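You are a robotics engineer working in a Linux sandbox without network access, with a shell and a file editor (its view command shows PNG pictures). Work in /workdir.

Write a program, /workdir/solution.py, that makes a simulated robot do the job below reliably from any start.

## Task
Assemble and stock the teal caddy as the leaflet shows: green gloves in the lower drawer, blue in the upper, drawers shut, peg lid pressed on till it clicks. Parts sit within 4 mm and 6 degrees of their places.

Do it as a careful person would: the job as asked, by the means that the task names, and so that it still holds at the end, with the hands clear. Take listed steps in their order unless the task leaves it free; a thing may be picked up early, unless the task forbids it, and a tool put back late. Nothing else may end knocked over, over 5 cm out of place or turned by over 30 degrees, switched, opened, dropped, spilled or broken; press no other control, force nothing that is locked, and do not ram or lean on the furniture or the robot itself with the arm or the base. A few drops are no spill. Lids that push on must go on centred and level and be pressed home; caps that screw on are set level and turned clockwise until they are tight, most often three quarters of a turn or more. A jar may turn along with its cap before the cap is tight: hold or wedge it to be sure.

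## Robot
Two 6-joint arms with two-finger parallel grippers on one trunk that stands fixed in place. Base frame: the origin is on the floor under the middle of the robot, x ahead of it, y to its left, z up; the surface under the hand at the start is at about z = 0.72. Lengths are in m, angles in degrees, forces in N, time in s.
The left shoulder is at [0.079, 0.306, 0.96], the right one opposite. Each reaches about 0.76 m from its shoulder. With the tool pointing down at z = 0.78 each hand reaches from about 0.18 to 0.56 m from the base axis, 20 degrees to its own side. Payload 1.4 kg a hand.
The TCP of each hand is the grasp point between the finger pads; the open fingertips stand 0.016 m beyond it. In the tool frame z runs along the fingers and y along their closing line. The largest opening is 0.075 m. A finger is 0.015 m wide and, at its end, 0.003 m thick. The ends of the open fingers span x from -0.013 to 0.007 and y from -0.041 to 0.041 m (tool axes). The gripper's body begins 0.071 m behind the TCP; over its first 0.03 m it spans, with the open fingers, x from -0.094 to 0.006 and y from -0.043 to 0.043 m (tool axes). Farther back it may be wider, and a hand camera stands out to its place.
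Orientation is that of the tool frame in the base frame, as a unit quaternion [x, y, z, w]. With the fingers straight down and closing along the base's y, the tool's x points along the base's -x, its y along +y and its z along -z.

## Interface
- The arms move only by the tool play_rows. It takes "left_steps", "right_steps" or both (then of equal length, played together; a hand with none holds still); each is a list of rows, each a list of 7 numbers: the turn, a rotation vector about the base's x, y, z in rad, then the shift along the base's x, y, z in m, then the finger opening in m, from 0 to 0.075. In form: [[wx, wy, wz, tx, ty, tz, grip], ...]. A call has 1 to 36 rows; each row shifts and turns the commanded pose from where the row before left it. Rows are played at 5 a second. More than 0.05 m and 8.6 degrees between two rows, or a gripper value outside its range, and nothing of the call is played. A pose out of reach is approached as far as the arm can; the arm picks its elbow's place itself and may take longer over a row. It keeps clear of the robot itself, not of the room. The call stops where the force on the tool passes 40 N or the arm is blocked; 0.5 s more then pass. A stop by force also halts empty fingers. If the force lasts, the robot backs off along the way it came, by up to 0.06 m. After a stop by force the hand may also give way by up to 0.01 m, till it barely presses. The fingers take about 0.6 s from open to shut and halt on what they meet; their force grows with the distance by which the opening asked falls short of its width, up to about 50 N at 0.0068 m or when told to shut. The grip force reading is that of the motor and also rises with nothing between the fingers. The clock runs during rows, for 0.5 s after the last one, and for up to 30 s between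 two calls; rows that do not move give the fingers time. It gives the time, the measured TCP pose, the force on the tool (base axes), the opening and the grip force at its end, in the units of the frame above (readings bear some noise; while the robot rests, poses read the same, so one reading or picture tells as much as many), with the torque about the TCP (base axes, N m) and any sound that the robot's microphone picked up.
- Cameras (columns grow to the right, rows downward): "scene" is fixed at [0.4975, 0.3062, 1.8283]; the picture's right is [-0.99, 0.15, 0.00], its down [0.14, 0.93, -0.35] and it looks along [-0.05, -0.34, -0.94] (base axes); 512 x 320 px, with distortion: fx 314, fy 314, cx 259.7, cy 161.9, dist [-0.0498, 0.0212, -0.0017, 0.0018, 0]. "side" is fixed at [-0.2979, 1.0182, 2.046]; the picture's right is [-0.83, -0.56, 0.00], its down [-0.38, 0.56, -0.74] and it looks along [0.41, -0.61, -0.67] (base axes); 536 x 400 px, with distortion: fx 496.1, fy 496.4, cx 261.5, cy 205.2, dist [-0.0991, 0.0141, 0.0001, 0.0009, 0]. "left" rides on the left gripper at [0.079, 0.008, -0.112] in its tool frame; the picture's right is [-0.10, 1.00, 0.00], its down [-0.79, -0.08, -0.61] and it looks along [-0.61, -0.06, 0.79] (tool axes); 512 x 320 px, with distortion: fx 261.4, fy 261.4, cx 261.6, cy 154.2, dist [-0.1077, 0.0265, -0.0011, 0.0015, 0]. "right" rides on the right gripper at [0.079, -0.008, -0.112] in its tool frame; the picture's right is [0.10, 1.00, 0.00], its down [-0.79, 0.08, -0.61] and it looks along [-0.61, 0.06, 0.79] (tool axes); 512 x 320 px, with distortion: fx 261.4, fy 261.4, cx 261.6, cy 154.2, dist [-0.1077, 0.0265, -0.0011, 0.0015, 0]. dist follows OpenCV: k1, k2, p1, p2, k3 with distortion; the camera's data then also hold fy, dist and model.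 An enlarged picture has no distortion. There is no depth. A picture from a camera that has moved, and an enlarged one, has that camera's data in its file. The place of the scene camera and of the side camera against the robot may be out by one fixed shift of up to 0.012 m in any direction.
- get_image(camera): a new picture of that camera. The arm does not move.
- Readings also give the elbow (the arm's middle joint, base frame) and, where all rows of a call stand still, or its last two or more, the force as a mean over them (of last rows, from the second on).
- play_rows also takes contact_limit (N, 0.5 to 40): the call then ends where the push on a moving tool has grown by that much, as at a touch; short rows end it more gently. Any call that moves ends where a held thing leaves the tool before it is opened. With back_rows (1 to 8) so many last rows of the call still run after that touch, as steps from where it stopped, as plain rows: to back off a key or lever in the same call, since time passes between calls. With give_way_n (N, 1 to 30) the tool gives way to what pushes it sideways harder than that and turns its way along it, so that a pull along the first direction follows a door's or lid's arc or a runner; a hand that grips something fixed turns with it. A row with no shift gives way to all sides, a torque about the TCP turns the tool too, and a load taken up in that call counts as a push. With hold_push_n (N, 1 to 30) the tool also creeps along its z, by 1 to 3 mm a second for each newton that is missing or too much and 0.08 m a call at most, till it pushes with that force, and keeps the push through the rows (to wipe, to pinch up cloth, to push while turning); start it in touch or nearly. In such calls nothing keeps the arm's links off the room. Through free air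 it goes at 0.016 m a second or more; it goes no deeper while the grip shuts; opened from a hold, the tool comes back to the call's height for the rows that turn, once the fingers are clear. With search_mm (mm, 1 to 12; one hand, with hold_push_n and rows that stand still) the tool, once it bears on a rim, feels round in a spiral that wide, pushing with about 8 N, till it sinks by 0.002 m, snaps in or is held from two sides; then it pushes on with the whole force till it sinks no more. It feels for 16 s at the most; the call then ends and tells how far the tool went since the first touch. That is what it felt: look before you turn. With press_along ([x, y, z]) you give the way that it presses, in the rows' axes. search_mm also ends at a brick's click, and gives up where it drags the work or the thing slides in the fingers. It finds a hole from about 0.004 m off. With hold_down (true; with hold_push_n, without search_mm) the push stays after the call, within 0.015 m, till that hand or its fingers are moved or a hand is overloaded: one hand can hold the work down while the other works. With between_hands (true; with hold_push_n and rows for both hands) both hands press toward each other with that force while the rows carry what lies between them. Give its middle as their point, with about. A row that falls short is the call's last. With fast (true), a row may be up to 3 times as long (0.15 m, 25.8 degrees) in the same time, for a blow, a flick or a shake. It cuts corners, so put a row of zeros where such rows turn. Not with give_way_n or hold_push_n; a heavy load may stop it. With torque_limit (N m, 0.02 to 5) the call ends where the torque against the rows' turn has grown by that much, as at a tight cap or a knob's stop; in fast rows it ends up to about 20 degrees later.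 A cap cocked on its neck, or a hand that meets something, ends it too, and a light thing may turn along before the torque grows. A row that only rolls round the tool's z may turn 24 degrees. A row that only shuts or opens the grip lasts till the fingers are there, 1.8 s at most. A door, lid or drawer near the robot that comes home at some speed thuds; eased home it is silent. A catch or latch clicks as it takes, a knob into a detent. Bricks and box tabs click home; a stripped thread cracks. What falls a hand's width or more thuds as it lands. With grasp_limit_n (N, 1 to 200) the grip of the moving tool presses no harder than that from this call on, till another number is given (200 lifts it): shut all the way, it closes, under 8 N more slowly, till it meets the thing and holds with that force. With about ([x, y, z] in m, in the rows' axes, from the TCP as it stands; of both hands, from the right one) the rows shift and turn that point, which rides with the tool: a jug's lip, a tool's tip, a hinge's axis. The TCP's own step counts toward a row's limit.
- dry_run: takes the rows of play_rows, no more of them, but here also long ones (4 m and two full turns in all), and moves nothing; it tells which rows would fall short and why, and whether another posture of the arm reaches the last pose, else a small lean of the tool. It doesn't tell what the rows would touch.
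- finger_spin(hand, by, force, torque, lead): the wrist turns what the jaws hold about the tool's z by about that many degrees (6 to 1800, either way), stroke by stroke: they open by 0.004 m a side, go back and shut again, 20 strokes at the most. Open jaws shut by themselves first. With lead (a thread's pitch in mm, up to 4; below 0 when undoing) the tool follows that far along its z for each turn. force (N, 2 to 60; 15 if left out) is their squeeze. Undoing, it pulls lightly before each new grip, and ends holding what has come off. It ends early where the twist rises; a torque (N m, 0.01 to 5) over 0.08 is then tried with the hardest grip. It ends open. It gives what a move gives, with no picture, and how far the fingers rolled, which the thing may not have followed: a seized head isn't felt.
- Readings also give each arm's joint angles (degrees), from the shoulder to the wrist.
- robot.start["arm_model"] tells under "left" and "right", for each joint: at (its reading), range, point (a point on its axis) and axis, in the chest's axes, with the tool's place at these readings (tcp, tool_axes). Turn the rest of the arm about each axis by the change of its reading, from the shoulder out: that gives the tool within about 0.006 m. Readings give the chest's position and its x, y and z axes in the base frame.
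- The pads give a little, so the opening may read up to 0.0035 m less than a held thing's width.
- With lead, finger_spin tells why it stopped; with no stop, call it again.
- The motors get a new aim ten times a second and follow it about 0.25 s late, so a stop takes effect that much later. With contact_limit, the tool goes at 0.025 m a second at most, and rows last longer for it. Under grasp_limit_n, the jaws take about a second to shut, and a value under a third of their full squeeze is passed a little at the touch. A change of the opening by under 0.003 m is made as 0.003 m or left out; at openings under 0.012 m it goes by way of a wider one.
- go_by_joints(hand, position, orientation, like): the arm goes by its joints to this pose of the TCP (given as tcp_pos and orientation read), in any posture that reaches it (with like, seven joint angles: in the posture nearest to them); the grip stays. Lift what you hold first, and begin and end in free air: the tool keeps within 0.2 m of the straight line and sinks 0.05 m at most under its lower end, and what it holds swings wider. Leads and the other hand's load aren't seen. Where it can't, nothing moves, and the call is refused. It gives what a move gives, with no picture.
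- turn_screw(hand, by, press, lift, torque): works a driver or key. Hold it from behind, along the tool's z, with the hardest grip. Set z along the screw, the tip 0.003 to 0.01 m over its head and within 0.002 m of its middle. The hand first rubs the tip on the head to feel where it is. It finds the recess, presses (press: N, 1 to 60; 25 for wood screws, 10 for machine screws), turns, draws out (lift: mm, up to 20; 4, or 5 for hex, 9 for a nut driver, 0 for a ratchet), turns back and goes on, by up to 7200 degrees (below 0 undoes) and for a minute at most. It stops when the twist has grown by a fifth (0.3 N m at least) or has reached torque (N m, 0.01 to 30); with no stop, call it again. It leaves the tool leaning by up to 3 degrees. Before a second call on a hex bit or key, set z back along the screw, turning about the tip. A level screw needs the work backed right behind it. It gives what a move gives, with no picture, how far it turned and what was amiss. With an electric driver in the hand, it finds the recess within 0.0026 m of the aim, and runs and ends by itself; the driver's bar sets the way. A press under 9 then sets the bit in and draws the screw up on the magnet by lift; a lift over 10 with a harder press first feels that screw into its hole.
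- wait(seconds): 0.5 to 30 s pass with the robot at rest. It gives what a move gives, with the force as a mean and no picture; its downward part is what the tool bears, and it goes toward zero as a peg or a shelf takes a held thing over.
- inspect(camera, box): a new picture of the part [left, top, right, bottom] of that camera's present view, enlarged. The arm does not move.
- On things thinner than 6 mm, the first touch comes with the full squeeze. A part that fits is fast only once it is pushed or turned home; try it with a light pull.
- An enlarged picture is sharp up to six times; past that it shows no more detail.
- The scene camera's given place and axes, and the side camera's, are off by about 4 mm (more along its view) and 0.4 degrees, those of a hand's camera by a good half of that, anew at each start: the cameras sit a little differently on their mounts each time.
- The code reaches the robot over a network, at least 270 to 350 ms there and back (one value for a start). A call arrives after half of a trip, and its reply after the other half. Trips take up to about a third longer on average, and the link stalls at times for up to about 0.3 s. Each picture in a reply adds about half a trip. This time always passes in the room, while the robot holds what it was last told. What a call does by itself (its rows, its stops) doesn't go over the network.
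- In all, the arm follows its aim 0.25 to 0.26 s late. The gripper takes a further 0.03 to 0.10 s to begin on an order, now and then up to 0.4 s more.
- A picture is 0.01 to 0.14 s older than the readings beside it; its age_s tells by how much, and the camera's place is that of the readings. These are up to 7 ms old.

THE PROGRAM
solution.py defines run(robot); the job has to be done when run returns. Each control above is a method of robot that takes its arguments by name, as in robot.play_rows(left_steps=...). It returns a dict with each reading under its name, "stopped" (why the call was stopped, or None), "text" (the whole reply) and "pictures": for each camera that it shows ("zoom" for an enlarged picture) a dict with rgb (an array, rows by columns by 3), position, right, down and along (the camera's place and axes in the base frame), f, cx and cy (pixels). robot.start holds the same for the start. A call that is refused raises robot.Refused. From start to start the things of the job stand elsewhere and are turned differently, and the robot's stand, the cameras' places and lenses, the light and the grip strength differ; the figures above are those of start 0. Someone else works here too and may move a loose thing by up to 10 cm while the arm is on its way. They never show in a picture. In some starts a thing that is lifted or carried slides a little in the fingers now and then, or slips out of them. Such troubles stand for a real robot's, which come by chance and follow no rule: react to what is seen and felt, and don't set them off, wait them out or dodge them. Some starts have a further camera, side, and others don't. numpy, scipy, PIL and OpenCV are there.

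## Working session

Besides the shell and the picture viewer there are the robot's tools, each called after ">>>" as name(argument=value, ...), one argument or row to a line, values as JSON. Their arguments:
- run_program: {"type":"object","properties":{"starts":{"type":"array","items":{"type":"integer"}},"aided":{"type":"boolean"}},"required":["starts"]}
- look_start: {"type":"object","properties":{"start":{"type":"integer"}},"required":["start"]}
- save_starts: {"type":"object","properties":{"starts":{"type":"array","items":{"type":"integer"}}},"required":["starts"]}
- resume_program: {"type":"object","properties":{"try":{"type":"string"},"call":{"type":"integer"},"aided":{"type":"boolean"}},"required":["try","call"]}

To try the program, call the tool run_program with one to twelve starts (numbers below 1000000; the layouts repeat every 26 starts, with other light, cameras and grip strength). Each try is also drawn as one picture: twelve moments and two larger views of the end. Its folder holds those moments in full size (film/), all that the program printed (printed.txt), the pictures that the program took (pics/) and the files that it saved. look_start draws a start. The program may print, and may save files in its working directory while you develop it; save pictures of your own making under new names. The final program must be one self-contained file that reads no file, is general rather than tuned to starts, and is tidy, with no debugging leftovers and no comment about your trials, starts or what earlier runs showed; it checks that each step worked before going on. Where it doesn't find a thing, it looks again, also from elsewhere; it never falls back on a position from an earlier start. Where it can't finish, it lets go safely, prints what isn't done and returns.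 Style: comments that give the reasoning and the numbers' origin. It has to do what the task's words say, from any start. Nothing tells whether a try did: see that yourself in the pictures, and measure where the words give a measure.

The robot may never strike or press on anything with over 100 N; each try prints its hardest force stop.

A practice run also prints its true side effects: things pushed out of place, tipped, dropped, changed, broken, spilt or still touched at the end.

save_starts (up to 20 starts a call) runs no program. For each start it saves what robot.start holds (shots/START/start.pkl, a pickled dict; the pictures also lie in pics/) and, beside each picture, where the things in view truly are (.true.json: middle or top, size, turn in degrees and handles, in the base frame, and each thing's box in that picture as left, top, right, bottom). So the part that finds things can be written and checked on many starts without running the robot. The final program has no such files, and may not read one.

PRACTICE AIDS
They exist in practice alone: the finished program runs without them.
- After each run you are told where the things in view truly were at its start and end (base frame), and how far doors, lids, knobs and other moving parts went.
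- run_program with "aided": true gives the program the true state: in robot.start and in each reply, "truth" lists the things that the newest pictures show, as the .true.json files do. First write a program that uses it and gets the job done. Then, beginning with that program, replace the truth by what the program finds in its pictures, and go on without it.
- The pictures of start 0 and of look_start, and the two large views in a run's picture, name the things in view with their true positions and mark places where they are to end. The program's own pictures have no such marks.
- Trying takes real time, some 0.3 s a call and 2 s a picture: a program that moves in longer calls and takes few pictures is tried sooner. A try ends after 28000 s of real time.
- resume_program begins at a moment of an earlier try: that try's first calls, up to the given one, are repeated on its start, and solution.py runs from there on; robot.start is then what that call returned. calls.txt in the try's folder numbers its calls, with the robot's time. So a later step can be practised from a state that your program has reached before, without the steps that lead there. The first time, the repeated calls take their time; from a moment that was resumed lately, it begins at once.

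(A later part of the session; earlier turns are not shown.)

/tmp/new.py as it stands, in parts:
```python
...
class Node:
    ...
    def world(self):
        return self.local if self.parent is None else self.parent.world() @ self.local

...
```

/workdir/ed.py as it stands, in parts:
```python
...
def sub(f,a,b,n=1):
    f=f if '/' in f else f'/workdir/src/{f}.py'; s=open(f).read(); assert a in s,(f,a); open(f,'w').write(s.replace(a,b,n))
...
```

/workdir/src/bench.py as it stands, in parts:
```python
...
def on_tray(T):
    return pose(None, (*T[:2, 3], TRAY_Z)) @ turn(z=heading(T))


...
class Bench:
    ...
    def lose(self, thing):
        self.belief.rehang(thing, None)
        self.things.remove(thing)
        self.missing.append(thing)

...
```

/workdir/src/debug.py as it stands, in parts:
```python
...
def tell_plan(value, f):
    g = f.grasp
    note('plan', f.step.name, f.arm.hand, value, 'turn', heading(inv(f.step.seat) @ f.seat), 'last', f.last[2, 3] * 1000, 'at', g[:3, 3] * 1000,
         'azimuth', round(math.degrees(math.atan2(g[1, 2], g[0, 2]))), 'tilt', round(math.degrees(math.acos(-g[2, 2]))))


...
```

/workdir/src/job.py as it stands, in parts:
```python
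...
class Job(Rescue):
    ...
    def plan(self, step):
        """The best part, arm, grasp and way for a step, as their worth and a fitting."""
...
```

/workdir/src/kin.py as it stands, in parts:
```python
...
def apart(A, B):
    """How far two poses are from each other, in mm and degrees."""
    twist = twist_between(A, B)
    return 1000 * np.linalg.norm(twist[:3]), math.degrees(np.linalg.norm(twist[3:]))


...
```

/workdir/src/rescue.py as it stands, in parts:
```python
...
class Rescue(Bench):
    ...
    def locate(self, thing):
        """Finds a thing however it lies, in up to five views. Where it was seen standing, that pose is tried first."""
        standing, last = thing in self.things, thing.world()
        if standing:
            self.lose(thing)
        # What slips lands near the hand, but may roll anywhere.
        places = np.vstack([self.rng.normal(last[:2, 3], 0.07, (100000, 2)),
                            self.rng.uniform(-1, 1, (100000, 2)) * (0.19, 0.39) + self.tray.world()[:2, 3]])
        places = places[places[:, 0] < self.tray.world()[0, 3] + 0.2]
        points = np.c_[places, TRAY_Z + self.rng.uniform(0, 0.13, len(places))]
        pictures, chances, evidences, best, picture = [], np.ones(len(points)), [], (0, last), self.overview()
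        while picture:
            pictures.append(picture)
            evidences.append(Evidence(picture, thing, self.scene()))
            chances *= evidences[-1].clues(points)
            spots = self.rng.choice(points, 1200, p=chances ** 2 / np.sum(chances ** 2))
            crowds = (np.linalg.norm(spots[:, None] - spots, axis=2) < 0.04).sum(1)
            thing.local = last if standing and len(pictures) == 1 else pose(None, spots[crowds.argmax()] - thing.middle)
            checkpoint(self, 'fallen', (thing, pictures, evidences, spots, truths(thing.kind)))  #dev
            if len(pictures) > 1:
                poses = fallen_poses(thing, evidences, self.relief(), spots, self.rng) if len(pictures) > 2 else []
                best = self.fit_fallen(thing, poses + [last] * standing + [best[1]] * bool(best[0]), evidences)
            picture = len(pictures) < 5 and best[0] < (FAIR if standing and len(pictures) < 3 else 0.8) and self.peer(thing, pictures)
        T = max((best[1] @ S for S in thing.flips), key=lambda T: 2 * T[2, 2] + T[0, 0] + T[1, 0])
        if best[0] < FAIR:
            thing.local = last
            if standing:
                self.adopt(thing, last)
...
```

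```bash
cd /workdir && sed -n 290,560p src/job.py
```

```text
        self.name, self.kind, self.seat, self.fitting, self.heights = name, kind, seat, fitting, heights


# Seats are in the caddy's frame. A divider's heights over its seat: the near wall, the far wall, the highest ribs.
# A drawer's: as its corner goes in, and as it moves over to the wall (the upper one has to stay above the rail).
STEPS = [
    Step('the long divider', 'long', shift(0, -51, 3) @ turn(z=90), Plate, (56.4, 101.5, 45.6)),
    Step('the back divider', 'short', shift(37, -51, 3), Plate, (58, 58.6, 34)),
    Step('the front right divider', 'short', shift(-37, -77, 3), Plate, (36.3, 58, 28)),
    Step('the front left divider', 'short', shift(-37, -25, 3), Plate, (36.3, 58, 28)),
    Step('the lower drawer', 'drawer', shift(-0.7, 77.5, 3), Drawer, (7, -3)),
    Step('the green gloves', 'green', shift(1, 77.5, 6), Gloves),
    Step('the upper drawer', 'drawer', shift(-0.7, 77.5, 52.7), Drawer, (10, 10)),
    Step('the blue gloves', 'blue', shift(-1, 77.5, 55.7), Gloves),
    Step('the peg lid', 'lid', shift(0, 77.5, 100), Lid),
    Step('the tape roll', 'tape', shift(0, 77.5, 107.6)),
    Step('the purple gauze roll', 'purple', shift(-37, -103, 3)),
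    Step('the yellow tub', 'yellow', shift(-37, -51, 3)),
    Step('the brown bottle', 'brown', shift(-37, 1, 3)),
    Step('the red carton', 'red', shift(37, -90, 3)),
    Step('the pink bottle', 'pink', shift(37, -12, 3))]

# The arms work best with the caddy here. For a drawer it is farther off, or the hand's camera would meet the trunk.
HANDY = dict(long=(0.565, -0.03), short=(0.565, -0.03), drawer=(0.585, -0.03))
ATTEMPTS = 6


class Job(Rescue):
    def __init__(self, robot):
        super().__init__(robot)
        self.done, self.fitting, self.origin = {}, None, None

    def unfitted(self):
        return [t for t in self.things if all(t is not fitting.part for fitting in self.done.values())]

    def courses(self, step):
        """For each way to end a step, the poses that its part goes through; and the ways' costs."""
        ways = step.fitting.ways(step)
        return [[self.caddy.world() @ step.seat @ S @ offset for offset in offsets] for _, S, offsets in ways], [way[0] for way in ways]

    def parts(self, step):
        """A part that is held, has tumbled or sits badly in the caddy has to come first."""
        parts = [t for t in self.unfitted() if t.kind == step.kind]
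        return [t for t in parts if t.is_held()] or [t for t in parts if t.parent] or parts

    def plan(self, step):
        """The best part, arm, grasp and way for a step, as their worth and a fitting."""
        (poses, costs), relief, best = self.courses(step), self.relief(), (NO_PLAN, None)
        for part, arm in itertools.product(self.parts(step), [a for a in self.arms if a.held] or self.arms):
            value, way, grasp, width = Choice(arm, part, relief).best(poses, costs, relief)
            others = Relief([t for t in self.loose() if t not in (self.caddy, part)], self.tray)
            if value > best[0] and others.rise(poses[way], part.skin(), 2).max() < 0.004:
                _, S, offsets = step.fitting.ways(step)[way]
                best = (value, step.fitting(self, step, arm, part, grasp, width, step.seat @ S, offsets))
        return best

    def finals(self, step, part):
        """For each arm, the better grasps (with their widths) by which it could do a step, however it came by them."""
        (poses, costs), relief = self.courses(step), self.relief(part)
        sample = [GRASPS[part.kind][k] for k in self.rng.permutation(len(GRASPS[part.kind]))[:240 // len(part.flips)]]
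        rated = [(Choice(arm, part, relief, G, width).best(poses, costs, relief)[0] - cost, arm, G, width)
                 for arm in self.arms for G, width, cost in sample]
        rated.sort(key=lambda option: -option[0])
        note('finals', *[f'{value:.2f}{arm.hand[0]}' for value, arm, _, _ in rated[:60:3]])  #dev
        return {arm: [(S @ G, width) for value, a, G, width in rated if a is arm and value > max(rated[0][0] - 0.6, NO_PLAN / 2)
                      for S in part.flips][:60] for arm in self.arms}

    def worth_at(self, thing, place, step):
        """The worth of the best plan for a step, if a thing stood at this place."""
        state = thing.state()
        thing.restore((place, None))
        value = self.plan(step)[0]
        thing.restore(state)
        return value

    def places(self, solids, yaws, spots):
        """Of these spots and turns, those to which the caddy can be slid without these solids touching anything."""
        relief, here = self.relief(self.caddy), self.caddy.world()
        spots = [T for T in spots if self.is_free(relief, [pose(None, (here[:3, 3] + T[:3, 3]) / 2)], solids[:1], 0)[0]]
        found = []
        for yaw in yaws:
            poses = [T @ turn(z=yaw) for T in spots]
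            free = np.flatnonzero(self.is_free(relief, poses, solids, 4))
            spots, found = [spots[i] for i in free], found + [poses[i] for i in free]
        return found

    @staticmethod
    def is_free(relief, poses, solids, gap):
        """For each pose, whether nothing stands on the tray within this gap of the solids' foot."""
        points = skin(solids, 0.004)
        return relief.rise(poses, points[points[:, 2] < 0.001] + (0, 0, 0.002 + gap / 1000), gap) < 0

    def arrange(self, step):
        """Slides the caddy as near to its handy place as it may go, with a free lane before the tower.

        Only a divider may call for another place. The long one stands across the arm, so that the hand can't
        lean out to it unless the caddy is turned.
        """
        floor, here = SHAPES['caddy'][1], self.caddy.world()
        # The caddy may end 50 mm from where it stood.
        spots = [pose(None, X) for X in grid(pose(None, self.origin), 44, 44) if np.linalg.norm(X - self.origin) < 0.0435]
        place = min(self.places([floor, Drawer.LANE], [0], spots), default=here,
                    key=lambda T: np.linalg.norm((T[:2, 3] - HANDY[step.kind]) * (2, 1)))
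        near = (np.abs(here[:2, 3] - place[:2, 3]) < (0.012, 0.02)).all() and abs(heading(here)) < 3
        if near and (step.kind in PLATES or self.is_free(self.relief(self.caddy), [here], [Drawer.LANE], 0)[0]):
            place = here
        if step.kind in PLATES and self.worth_at(self.caddy, place, step) < 0.55:
            others = self.places([floor], range(0, -25, -2) if step.kind == 'long' else [0], spots)
            # The wrist is about 0.17 m behind the divider's middle; what counts is its distance from the shoulder.
            others.sort(key=lambda T: np.linalg.norm(apply(T @ step.seat, (-0.17, 0, 0))[:2] - self.arms[1].chain.point[0, :2]))
            place = max([place, here] + others[:10], key=lambda T: self.worth_at(self.caddy, T, step) + 0.15 * (T is here))
        if place is not here:
            self.slide(place)

    def shunt(self, thing, step):
        """Sets a thing down on a free spot nearby, such that the step can be done. Tells whether there is one."""
        choices = [Choice(arm, thing, self.relief()) for arm in self.arms if thing is arm.held or not (arm.held or thing.is_held())]
        if not any(len(choice.grasps) for choice in choices):
            return False
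        relief = self.relief(thing)
        relief.add(self.caddy.world(), Drawer.LANE)
        spots = sorted(grid(self.tray.world(), 165, 365, 22), key=lambda X: np.linalg.norm(X - thing.world()[:3, 3]))
        places = np.array([pose(None, X) for X in spots])
        places = places[self.is_free(relief, places, thing.solids, 14)]
        places = places[[k * (k + 1) // 2 for k in range(14) if k * (k + 1) // 2 < len(places)]]
        ways, costs = [[shift(0, 0, 50) @ T, T] for T in places], [-self.worth_at(thing, T, step) for T in places]
        value, way, grasp, width, arm = max(((*choice.best(ways, costs, relief), choice.arm) for choice in choices), key=lambda best: best[0])
        if value < NO_PLAN / 2:
            return False
        note('shunt', thing.kind, arm.hand, value, thing.world()[:2, 3] * 1000, 'to', places[way][:2, 3] * 1000, 'at', grasp[:3, 3] * 1000)  #dev
        self.use(arm)
        if not arm.held:
            self.pick(arm, thing, grasp, width)
        self.set_down(arm, places[way])
        return True

    def make_room(self, step):
        """Someone may have moved things so that no grasp serves both to pick the part up and to fit it.

        Then the part is set elsewhere, or else what stands in its way. Dividers stand only in their holders.
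        Tells whether anything was moved.
        """
        movable = [t for t in self.unfitted() if t.kind in YAWS and t.kind not in (*PLATES, 'caddy')]
        return any((thing in self.parts(step) or self.worth_at(thing, np.eye(4), step) > NO_PLAN) and self.shunt(thing, step)
                   for thing in sorted(movable, key=lambda t: t.kind != step.kind))

    def recover(self):
        """Notes what has slipped, gets both hands clear and looks at the whole tray afresh."""
        for arm in self.arms:
            if arm.held:
                arm.set_grip(0)
                if not arm.is_holding():
                    self.lose(arm.held)
            if not arm.held and not arm.parked:
                arm.set_grip(max(arm.opening + 0.007, 0.02))
        for thing in [t for t in self.things if t.parent is self.tray]:
            self.lose(thing)
        before = self.caddy.world()[:3, 3]
        self.survey()
        if self.caddy in self.missing:
            raise Trouble('the caddy is not seen')
        self.origin = self.origin + self.caddy.world()[:3, 3] - before

    def has_landed(self, fitting):
        """A part that slipped near its place and isn't on the tray may have gone into it."""
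        part = fitting.part
        if part in self.missing and np.linalg.norm(fitting.error(np.eye(4))[:2]) < 100:
            self.missing.remove(part)
            self.things.append(part)
        elif part.parent is not self.caddy:
            return False
        with contextlib.suppress(Trouble):
            fitting.check()
            return True
        return False

    def prepare(self, step):
        """A fitting for the step, after what it takes to have one."""
        if step.kind in HANDY and all(t.parent is not self.caddy for t in self.unfitted()):
            self.arrange(step)
        for _ in range(5):
            value, fitting = self.plan(step)
            if fitting:
                tell_plan(value, fitting)  #dev
                return fitting
            if not self.parts(step):
                raise Trouble('the part is not seen')
            if not self.make_room(step):
                part = self.parts(step)[0]
                checkpoint(self, 'regrasp')  #dev
                self.regrasp(part, self.finals(step, part))
        raise Trouble('neither arm can bring the part to its place')

    def attempt(self, step, again):
        if again:
            self.recover()
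            if self.fitting and self.has_landed(self.fitting):
                return
            # From above, a part that lies askew may pass for one that stands.
            for thing in self.missing + [t for t in self.loose() if self.fitting and t is self.fitting.part]:
                self.locate(thing)
        self.fitting = self.prepare(step)
        self.fitting.carry_out()

    def carry_out(self, step):
        self.fitting = None
        for count in range(1, ATTEMPTS + 1):
            # What the scene camera has confirmed may get by with less support: some things show poorly in some light.
            self.belief.bar = BAR - 0.04 * (count - 1)
            try:
                self.attempt(step, count > 1)
                self.done[step] = self.fitting
                return
            except Trouble as trouble:
                print(f'Attempt {count} at {step.name}: {trouble}.')
                note('TROUBLE', trouble)  #dev
                checkpoint(self, 'trouble')  #dev
        raise Trouble(f'{step.name} could not be fitted')

    def begin(self):
        self.find_tray()
        for least in ALIKE, ALIKE - 0.05, ALIKE - 0.1:
            if self.missing:
                self.survey(least)
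        for arm in self.arms:
            self.calibrate(arm)
        self.origin = self.caddy.world()[:3, 3]

    def review(self):
        """Later steps may have shaken a drawer open."""
        for step, fitting in list(self.done.items()):
            if step.kind == 'drawer' and fitting.is_seen() and not fitting.sits_right():
                del self.done[step]
                self.carry_out(step)

    def finish(self):
        """Sets down what is still held where it was taken from, and takes both hands away."""
        for arm in self.arms:
            if arm.held:
                with contextlib.suppress(Trouble):
                    self.set_down(arm, arm.source)
            if arm.held:
                self.let_go(arm, None)
        for _ in range(2):
            with contextlib.suppress(Trouble):
                self.use()


def run(robot):
    job = Job(robot)
    try:
        job.begin()
        for step in STEPS:
            job.carry_out(step)
        job.review()
    except Trouble as trouble:
        print(f'Giving up, since {trouble}. Not done:', ', '.join(step.name for step in STEPS if step not in job.done))
    finally:
        job.finish()
```

```bash
cd /workdir && cat > /tmp/e1.py <<'EOF'
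from ed import *
sub('rescue', '''        standing, last = thing in self.things, thing.world()
        if standing:
            self.lose(thing)
''', '''        known, last = thing in self.things, thing.world()
        standing = bool(max(apart(last, on_tray(last))) < 3)
        if known:
            self.lose(thing)
''')
sub('rescue', '''            thing.local = last
            if standing:
''', '''            thing.local = last
            if known:
''')
sub('job', '''            value, fitting = self.plan(step)
            if fitting:
                tell_plan(value, fitting)  #dev
''', '''            fitting = self.plan(step)[1]
            if fitting:
                tell_plan(self.plan(step)[0], fitting)  #dev
''')
EOF
python3 /tmp/e1.py; cat t/a.py; cat src/debug.py; cat lg.sh; cat build.py
```

```text
def run(robot):
    robot = Counted(robot)
    if RESUME:
        job = load_job(min(RESUME, key=lambda r: abs(r[0] - robot.start['clock']))[1], robot)
    else:
        job = Job(robot)
        job.begin()
    try:
        for step in STEPS[len(job.done):globals().get('UNTIL', 99)]:
            checkpoint(job, step.name)
            job.carry_out(step)
        if 'UNTIL' not in globals():
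            checkpoint(job, 'review')
            job.review()
    except Trouble as t:
        note('TROUBLE', t, out=True)
    checkpoint(job, 'end')
    job.finish()


# ---------------------------------------------------------------- development only
import pickle, sys, types, time, os
np.set_printoptions(precision=2, suppress=True, linewidth=220)
DEV = types.SimpleNamespace(calls=0, truth={}, spent={}, t0=time.time(), show=True, quiet=False)


def note(*a, out=False):
    words = [f'[{DEV.calls}]'] + [f'{x:.2f}' if isinstance(x, (float, np.floating)) else x for x in a]
    with open('log.txt', 'a') as f:
        print(*words, file=f)
    if out:
        print(*words)


def tw(A, B):
    t = twist_between(A, B)
    return np.r_[t[:3] * 1000, np.degrees(t[3:])]


class Counted:
    def __init__(self, robot):
        self.robot, self.start, self.Refused = robot, robot.start, robot.Refused
        self.log('start', {}, self.start)

    def log(self, name, kw, r):
        if type(self.robot).__name__ != 'Replay':
            r = dict(r, pictures={c: {k: v for k, v in p.items() if k != 'rgb'} for c, p in (r.get('pictures') or {}).items()})
            with open('replies.pkl', 'ab') as f:
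                pickle.dump((DEV.calls, name, kw, r), f)

    def __getattr__(self, name):
        def call(**kw):
            t = time.time()
            r = getattr(self.robot, name)(**kw)
            DEV.spent[name] = np.add(DEV.spent.get(name, 0), (1, time.time() - t, max(len(kw.get('left_steps', [])), len(kw.get('right_steps', [])))))
            DEV.calls += 1
            self.log(name, kw, r)
            if r.get('truth'):
                DEV.truth = r['truth']
            return r
        return call


def tell(arm, r):
    text = [l for l in r['text'].splitlines() if any(w in l.lower() for w in ('sound', 'click', 'thud', 'heard', 'felt', 'sank', 'touch', 'reach'))]
    if not DEV.quiet or text or r['stopped']:
        note(' ', arm.hand[0], 'tcp', arm.tool.world()[:3, 3] * 1000, 'lag', (arm.chain.forward(arm.joints.q)[:3, 3] - arm.chain.forward(arm.aim)[:3, 3]) * 1000,
             'F', r[arm.hand + '_ft_force'], 'op', 1000 * arm.opening, r['stopped'] or '', *text)


def show(bench, pics, name, hits=None):
    if hits is not None:
        note('look', name, ' '.join(f"{getattr(t, 'kind', 'hand')}:{support(h):.2f}/{len(h)}" for t, h in hits.items() if len(h) > 8 and 'holder' not in getattr(t, 'kind', '')))
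    if not DEV.show:
        return
    ims, scene = [], bench.scene()
    with open('looks.pkl', 'ab') as f:
        pickle.dump(dict(call=DEV.calls, name=name, truth=DEV.truth, things=[(t.kind, t.world(), t.parent is not None and t.parent is not bench.caddy) for t in scene[:-2]],
                         hands=[(a.tool.world(), a.opening) for a in bench.arms],
                         pics=[dict(p.raw, pose=p.node.world(), rgb=cv2.imencode('.jpg', p.raw['rgb'], [cv2.IMWRITE_JPEG_QUALITY, 96])[1])
                               for p in (pics if isinstance(pics, list) else [pics])]), f)
    for pic in pics if isinstance(pics, list) else [pics]:
        scale = 1.5 if pic.size[1] < 400 else 1
        im = cv2.resize(np.clip(pic.rgb[:, :, ::-1] * 1.3, 0, 255).astype(np.uint8), None, fx=scale, fy=scale, interpolation=cv2.INTER_CUBIC)
        for o in bench.belief.outlines([pic], scene[1:], scene):
            o.measure(3)
            for (u, v), w, s in zip((o.uv + 0.5) * scale - 0.5, o.match(2.0)[1], o.clear):
                cv2.circle(im, (int(round(u)), int(round(v))), 1, (0, 255, 0) if w > 0.25 else ((0, 0, 255) if s else (255, 0, 255)), -1)
        ims.append(im)
    cv2.imwrite(f'o{DEV.calls:03d}_{name}.jpg', np.hstack(ims), [cv2.IMWRITE_JPEG_QUALITY, 88])


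def true_of(part):
    """The truth about a thing; of a Thing, as the believed middle less the true one."""
    name = part if isinstance(part, str) else part.kind
    found = [t for t in DEV.truth or [] if dict(lid='peg lid').get(name, name) in t['name']]
    if isinstance(part, str):
        return [(*(round(1000 * v) for v in t['centre']), t['yaw'], t['tilt']) for t in found]
    middle = apply(part.world(), (part.low + part.high) / 2)
    t = min(found, key=lambda t: np.linalg.norm(middle - t['centre']), default=None)
    return '' if t is None else f"off {np.round(1000 * (middle - t['centre'])).astype(int)} tilt {t['tilt']}"


def tell_plan(value, f):
    g = f.grasp
    note('plan', f.step.name, f.arm.hand, value, 'turn', heading(inv(f.step.seat) @ f.seat), 'last', f.last[2, 3] * 1000, 'at', g[:3, 3] * 1000,
         'azimuth', round(math.degrees(math.atan2(g[1, 2], g[0, 2]))), 'tilt', round(math.degrees(math.acos(-g[2, 2]))))


class Saver(pickle.Pickler):
    def persistent_id(self, obj):
        if isinstance(obj, Counted):
            return ('robot',)
        if isinstance(obj, Step):
            return ('step', STEPS.index(obj))
        if isinstance(obj, type) and globals().get(obj.__name__) is obj and obj is not Rotation:
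            return ('class', obj.__name__)
        return None

    def reducer_override(self, obj):
        if not isinstance(obj, type) and globals().get(type(obj).__name__) is type(obj) and not isinstance(obj, Counted):
            state = {k: v for k, v in obj.__dict__.items()}
            if isinstance(obj, Thing):
                state['solids'] = None
            if isinstance(obj, Picture):
                state['changes'], state['maps'], state['raw'] = {}, {}, None
                if obj not in DEV.keep:
                    state['rgb'] = None
            if isinstance(obj, Arm):
                state['skins'] = {}
                state.pop('play', None)
            return object.__new__, (type(obj),), state
        return NotImplemented


def truths(kind):
    return [(np.round(1000 * np.array(t['centre'])).astype(int).tolist(), t['yaw'], t['tilt']) for t in DEV.truth or [] if dict(lid='peg lid').get(kind, kind) in t['name']]


def checkpoint(job, name, extra=None):
    note('checkpoint', name, f'real {time.time() - DEV.t0:.0f} s, cpu {time.process_time():.0f} s', DEV.spent)
    DEV.keep, job.extra, job.truth = extra[1] if extra else [], extra, DEV.truth
    with open(f'{"fk" if extra else "ck"}{DEV.calls:03d}.pkl', 'wb') as f:
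        Saver(f).dump(job)
    job.extra = None


def load_job(path, robot):
    class Loader(pickle.Unpickler):
        def persistent_load(self, pid):
            return robot if pid[0] == 'robot' else STEPS[pid[1]] if pid[0] == 'step' else globals()[pid[1]]
    job = Loader(open(path, 'rb')).load()
    DEV.calls = int(os.path.basename(path)[2:-4])
    for n in job.belief.nodes:
        if isinstance(n, Thing):
            n.solids, n.round = SHAPES[n.kind], YAWS.get(n.kind) == [0]
    job.belief.bar = BAR
    job.berth = getattr(job, 'berth', BERTH)
    for a in job.arms:
        a.__dict__.pop('held', None)
        a.adrift = getattr(a, 'adrift', False)
        a.back, a.tool.solids = wrist_shape(1000 * a.mount[1, 3]), hand_shape(a.opening)
    return job
#!/bin/bash
# lg.sh run [from [to]] : compact log
awk -v a=${2:-0} -v b=${3:-99999} '{ if (match($0,/^\[[0-9]+\]/)) n=substr($0,2,RLENGTH-2)+0; if (n>=a && n<=b) print }' /workdir/runs/$1/log.txt | sed -E 's/  +/ /g; s/\[ /[/g; s/ \]/]/g; s/ lag \[[^]]*\]//; s/ real .*//' | python3 -c "
import sys,re
for l in sys.stdin:
    l=l.rstrip()
    if ' look ' in l and '$V'=='':
        l=' '.join(w for w in l.split() if ':' not in w or float(w.split(':')[1].split('/')[0])<0.5 or w.startswith('caddy'))
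    print(re.sub(r'(\d\.\d)\d+',r'\1',l) if ' look ' not in l else l)
" | cut -c1-220
"""build.py [final] | [main file] [checkpoint]"""
import sys,re
mods=['kin','shapes','vision','belief','arm','plan','bench','rescue','job']
src=''.join(open(f'/workdir/src/{m}.py').read() for m in mods)
a=sys.argv[1:]
if a[:1]==['final']:
    src=''.join(l for l in src.splitlines(True) if not l.rstrip().endswith('#dev'))
else:
    src+=open('/workdir/src/debug.py').read()
    ck=[x for x in a if x.endswith('.pkl')]
    def clock(p):
        n=int(p[-7:-4]); return [float(l.split()[1]) for l in open('/workdir/'+p[:-9]+'calls.txt') if l.split()[:1]==[str(n)]][0]
    src+=f"\nRESUME = {[(clock(p),'/workdir/'+p) for p in ck]!r}\n"
    for x in a:
        if x.endswith('.py'): src+='\n\n'+open(x).read()
        elif '=' in x: src+=x+'\n'
compile(src,'solution.py','exec')
open('/workdir/solution.py','w').write(src)
```

```bash
cd /workdir && cat src/arm.py
```

```text
# ---------------------------------------------------------------- an arm

class Joints(Node):
    """The arm from its foot to its tool. Its errors: each joint's zero, and how far each yields under its load."""

    def __init__(self, chain, foot):
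        super().__init__(np.eye(4), foot)
        self.chain, self.home, self.error = chain, foot.local.copy(), np.zeros(12)
        self.read(chain.at)

    def load(self, q):
        """Gravity's torque on the joints (N m) for rough link masses; only its pattern over postures matters."""
        T, P, A = self.chain.links(q)
        places = np.array([P[1], (P[1] + P[2]) / 2, (P[2] + P[3]) / 2, P[3], P[5], apply(T, [-0.04, 0, -0.11])])
        weights = np.outer([0, 1.3, 1.0, 0.45, 0.35, 0.7], [0, 0, -9.81])
        return np.array([np.cross(places[i:] - P[i], weights[i:]).sum(0) @ A[i] for i in range(6)])

    def read(self, q):
        self.q, self.torque = q, self.load(q)
        self.restore(self.error)

    def state(self):
        return self.error

    def restore(self, state):
        self.error = state
        T, self.points, self.axes = self.chain.links(self.q + self.offsets(self.torque))
        self.local = inv(self.home) @ T

    def offsets(self, torque):
        return self.error[:6] + self.error[6:] * torque

    def nudge(self, change):
        self.restore(self.error + change)

    def slopes(self):
        J = adjoint(self.parent.world() @ inv(self.home)) @ np.c_[np.cross(self.points, self.axes), self.axes].T
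        return np.c_[J, J * self.torque]


def between(A, B, share):
    return pose(rot(share * rotvec(B[:3, :3] @ A[:3, :3].T)) @ A[:3, :3], A[:3, 3] + share * (B[:3, 3] - A[:3, 3]))


def line(A, B, pace):
    """Poses from A (left out) to B, at most pace mm apart; a degree counts as 4 mm, about the hand's length."""
    mm, degrees = apart(A, B)
    n = max(1, math.ceil(max(mm, 4 * degrees) / pace))
    return [between(A, B, (k + 1) / n) for k in range(n)]


def gap_between(a, b):
    """The least distance between two sets of balls."""
    return (np.linalg.norm(a[:, None, :3] - b[:, :3], axis=2) - a[:, None, 3] - b[:, 3]).min()


class Arm:
    """Moves one hand to true poses, through what is believed about its errors."""

    # Half the dead zone that friction gives each joint, from the lag between command and reading.
    PLAY = np.radians([0.12, 0.22, 0.22, 0.2, 0.2, 0.12])
    # In free air a joint rests up to this far from its command; more than that means that the hand touches something.
    LAG = math.radians(1.5)
    # What the joints' errors leave unexplained; it changes with the posture.
    DRIFT = spreads(1.0, 0.2)
    # The motors' torque for each radian that a joint is held back (N m), from force readings against a fixed thing.
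    STIFFNESS = np.array([80, 80, 80, 10, 10, 10])
    # The force is reckoned from the motors' torque, which tells nothing along an arm that is nearly straight.
    STRAIGHTEST = math.radians(14)
    # Each joint's zero may be some degrees off, and its sag some tenths of a degree for each N m.
    DOUBT = np.radians([2.5] * 6 + [0.01, 0.1, 0.3, 0.5, 0.5, 0.01])
    OPEN = 0.075

    def __init__(self, robot, belief, hand):
        self.robot, self.belief, self.hand, self.side = robot, belief, hand, 1 if hand == 'left' else -1
        start = robot.start
        self.chain = Chain(start['arm_model'][hand], pose(np.array(start['chest axes']).T, start['chest position']))
        self.mount = inv(self.chain.tool) @ camera_pose(start['pictures'][hand])
        self.foot = belief.add(Node(pose(None, self.chain.point[0])), spreads(5, 0.4))
        self.joints = belief.add(Joints(self.chain, self.foot), self.DOUBT)
        self.tool = belief.add(Node(np.eye(4), self.joints, hand_shape(self.OPEN), 0.0007), self.DRIFT)
        self.camera = belief.add(Node(self.mount, self.tool), spreads(2.5, 0.25))
        self.view = Picture(start['pictures'][hand], self.camera)
        self.back = wrist_shape(1000 * self.mount[1, 3])
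        # Beside the trunk it is out of the way and out of the scene camera's view.
        self.rest = pose(None, (0.2, self.side * 0.45, 0.96)) @ aim(self.side * 45, 10)
        self.command, self.aim = self.chain.tool, self.chain.at
        self.way, self.bias = np.zeros(6), np.zeros(6)
        self.opening = self.grip = self.OPEN
        self.source = self.width = None
        self.parked, self.adrift, self.heard = False, False, ''
        self.skins = {}

    @property
    def held(self):
        return next((node for node in self.belief.nodes if node.parent is self.tool and node is not self.camera), None)

    def solids(self, opening):
        return hand_shape(round(opening, 3)) + self.back

    def skin(self, opening):
        """Points all over the hand at this opening."""
        key = round(opening, 3)
        if key not in self.skins:
            self.skins[key] = np.vstack([skin(hand_shape(key)[1:] + self.back[1:], 0.005),
                                         skin(hand_shape(key)[:1] + self.back[:1], 0.012)])
        return self.skins[key]

    def balls(self, T):
        """Balls (middle and radius) round the arm as it reads with the tool at T, sized by where dry_run lets two arms meet."""
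        T, P, A = self.chain.links(self.solve([T], False)[0][0])
        # The forearm starts 63 mm above the elbow's axis.
        knee = P[2] + 0.063 * np.cross(P[3] - P[2], A[2]) / np.linalg.norm(P[3] - P[2])
        hand = np.array([(-43, 0, -163, 40), (-43, 0, -115, 40), (-43, 0, -55, 35), (0, 0, -5, 25), (85, 0, -120, 15),
                         *itertools.product((-83, 3), (-56, 56), [-62], [12])]) / 1000
        return np.vstack([np.linspace((*knee, 0.068), (*P[3], 0.056), 7), (*P[2], 0.06), (*P[4], 0.046),
                          np.c_[apply(T, hand[:, :3]), hand[:, 3]]])

    def arc(self, start, goal):
        """The tool's poses as all joints turn evenly from one pose to the other."""
        a, b = self.chain.inverse([start, goal])[0]
        return [start] + [self.chain.forward(q) for q in np.linspace(a, b, 3 + int(np.abs(b - a).max() / 0.03))[1:-1]] + [goal]

    def note(self, T):
        """Takes in a reading of the tool's pose."""
        q = self.chain.inverse(T)[0][0]
        moved = np.linalg.norm(q - self.joints.q)
        self.joints.read(q)
        if moved > 0.003:
            kept, slot = math.exp(-moved / 0.6), self.tool.slot
            self.tool.local = between(np.eye(4), self.tool.local, kept)
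            self.belief.P[slot] *= kept
            self.belief.P[:, slot] *= kept
            self.belief.loosen(self.tool, np.hypot(self.DRIFT * math.sqrt(1 - kept ** 2), spreads(0.25, 0.04)))

    def picture(self, points=None):
        """The camera's whole view, or the part round these points enlarged."""
        if points is None:
            data = self.robot.get_image(camera=self.hand)['pictures'][self.hand]
        else:
            data = self.robot.inspect(camera=self.hand, box=self.view.box_round(points))['pictures']['zoom']
        self.note(camera_pose(data) @ inv(self.mount))
        return Picture(data, self.camera)

    def solve(self, poses, exact=True):
        """The joint readings at which the tool truly has these poses, and how much farther the elbow could stretch there."""
        least = self.STRAIGHTEST + max(self.joints.offsets(self.joints.torque)[2], 0)
        q, bend = self.chain.inverse(self.joints.home @ inv(self.foot.local) @ np.array(poses) @ inv(self.tool.local), least)
        torques = np.array([self.joints.load(each) for each in q]) if exact else self.joints.torque
        return q - self.joints.offsets(torques), bend - least

    def ease(self, poses):
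        """0 where a pose is barely reached, 1 where elbow, joint ranges and trunk leave plenty of room."""
        q, spare = self.solve(poses, False)
        margin = np.minimum(q - self.chain.range[:, 0], self.chain.range[:, 1] - q).min(1)
        # The robot keeps the hand's camera clear of its shoulders and the beam under them; these limits are dry_run's.
        x, _, z = self.chain.carry(q, self.mount[:3, 3]).T
        ahead = x - np.interp(z, (0.9, 0.95, 1.0, 1.05), (0.197, 0.16, 0.16, 0.05))
        return np.min([np.degrees(spare) / 28, (np.degrees(margin) - 2) / 12, ahead / 0.015], 0, initial=1)

    def follow(self, angles, learn=LAG):
        """Plays rows that lead the joints through these readings, and learns up to so much of the lag that is left."""
        rows = []
        for q in np.clip(angles, *(self.chain.range + (0.015, -0.015)).T):
            self.way = np.clip(self.way + 2 * (q - self.aim) / self.PLAY, -1, 1)
            self.aim = q
            goal = self.chain.forward(q + self.bias + self.PLAY * self.way)
            for T in line(self.command, goal, 34):
                rows.append([*rotvec(T[:3, :3] @ self.command[:3, :3].T), *(T[:3, 3] - self.command[:3, 3]), self.grip])
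                self.command = T
        for first in range(0, len(rows), 36):
            amiss = self.play(rows[first:first + 36])
            if amiss:
                return amiss
        if learn:
            if self.adrift:
                self.command, self.adrift = self.chain.forward(self.joints.q + self.PLAY * self.way), False
            else:
                self.bias = np.clip(self.bias + 0.8 * np.clip(self.aim - self.joints.q, -0.02, 0.02), -learn, learn)
            self.aim = self.joints.q
        return None

    def take(self, reply):
        """Takes in a reply's readings, and gives the pose among them."""
        reading = pose(Rotation.from_quat(reply[self.hand + '_orientation']).as_matrix(), reply[self.hand + '_tcp_pos'])
        self.note(reading)
        self.heard += reply.get('heard') or ''
        self.opening = reply[self.hand + '_opening']
        self.tool.solids = hand_shape(self.opening)
        tell(self, reply)  #dev
        return reading

    def play(self, rows, **options):
        """Tells why the rows were stopped or fell short, if they did."""
        try:
            reply = self.robot.play_rows(**{self.hand + '_steps': np.array(rows, float).tolist()}, **options)
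            amiss = reply['stopped'] or next((reply[key] for key in reply if 'out of reach' in key), None)
            self.take(reply)
        except self.robot.Refused as refusal:
            amiss = str(refusal)
        if amiss:
            # The robot goes on from a pose that it measured under load. Only the next move in free air shows which.
            self.command, self.adrift = self.take(self.robot.wait(seconds=1)), True
            self.aim, self.way, self.bias = self.joints.q, np.zeros(6), np.zeros(6)
        return amiss

    def move(self, *goals, pace=10, learn=LAG):
        """Straight from goal to goal, pace mm a row."""
        poses, self.parked = [self.tool.world()], False
        for goal in goals:
            poses += line(poses[-1], goal, pace)
        return self.follow(self.solve(poses[1:])[0], learn)

    def settle(self, goal, within, tries=3, learn=LAG):
        """Moves till the tool is within so many mm of the goal, as far as friction lets it."""
        for _ in range(tries):
            mm, degrees = apart(self.tool.world(), goal)
            if max(mm, 2 * degrees) < within or self.move(goal, pace=4, learn=learn):
                break

    def haul(self, goal):
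        """Moves a load that drags. The lag that it causes is learnt, and forgotten at the end to leave no strain."""
        bias = self.bias
        self.settle(goal, 2.0, 4, 4 * self.LAG)
        self.bias = bias
        self.follow([self.joints.q], 0)

    def press(self, force):
        """Pushes on what the tool touches with this force (N, base axes), and eases off again.

        The wrist is eight times softer than the elbow, so a straight command would push sideways as well.
        """
        q = self.joints.q
        T, points, axes = self.chain.links(q)
        lag = np.cross(axes, T[:3, 3] - points) @ force / self.STIFFNESS
        self.follow([q + share * lag for share in np.sin(np.linspace(0, math.pi, 21)[1:]) ** 2], 0)

    def set_grip(self, opening, **options):
        self.grip = float(np.clip(opening, 0, self.OPEN))
        self.play([[0] * 6 + [self.grip]] * 2, **options)

    def is_holding(self):
        """The pads give, so the opening reads up to 3.5 mm less than a held part is wide."""
        return max(self.width - 0.0045, 0.001) < self.opening < self.width + 0.003

    def release(self):
        """Openings under 12 mm are only reached by way of a wider one."""
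        self.set_grip(max(self.width + 0.007, 0.013))
```

```bash
cd /workdir && sed -i 's/tell_plan(self.plan(step)\[0\], fitting)  #dev/tell_plan(0.0, fitting)  #dev/' src/job.py && python3 build.py t/a.py && cp -r src src_041
```

```text
(no output)
```

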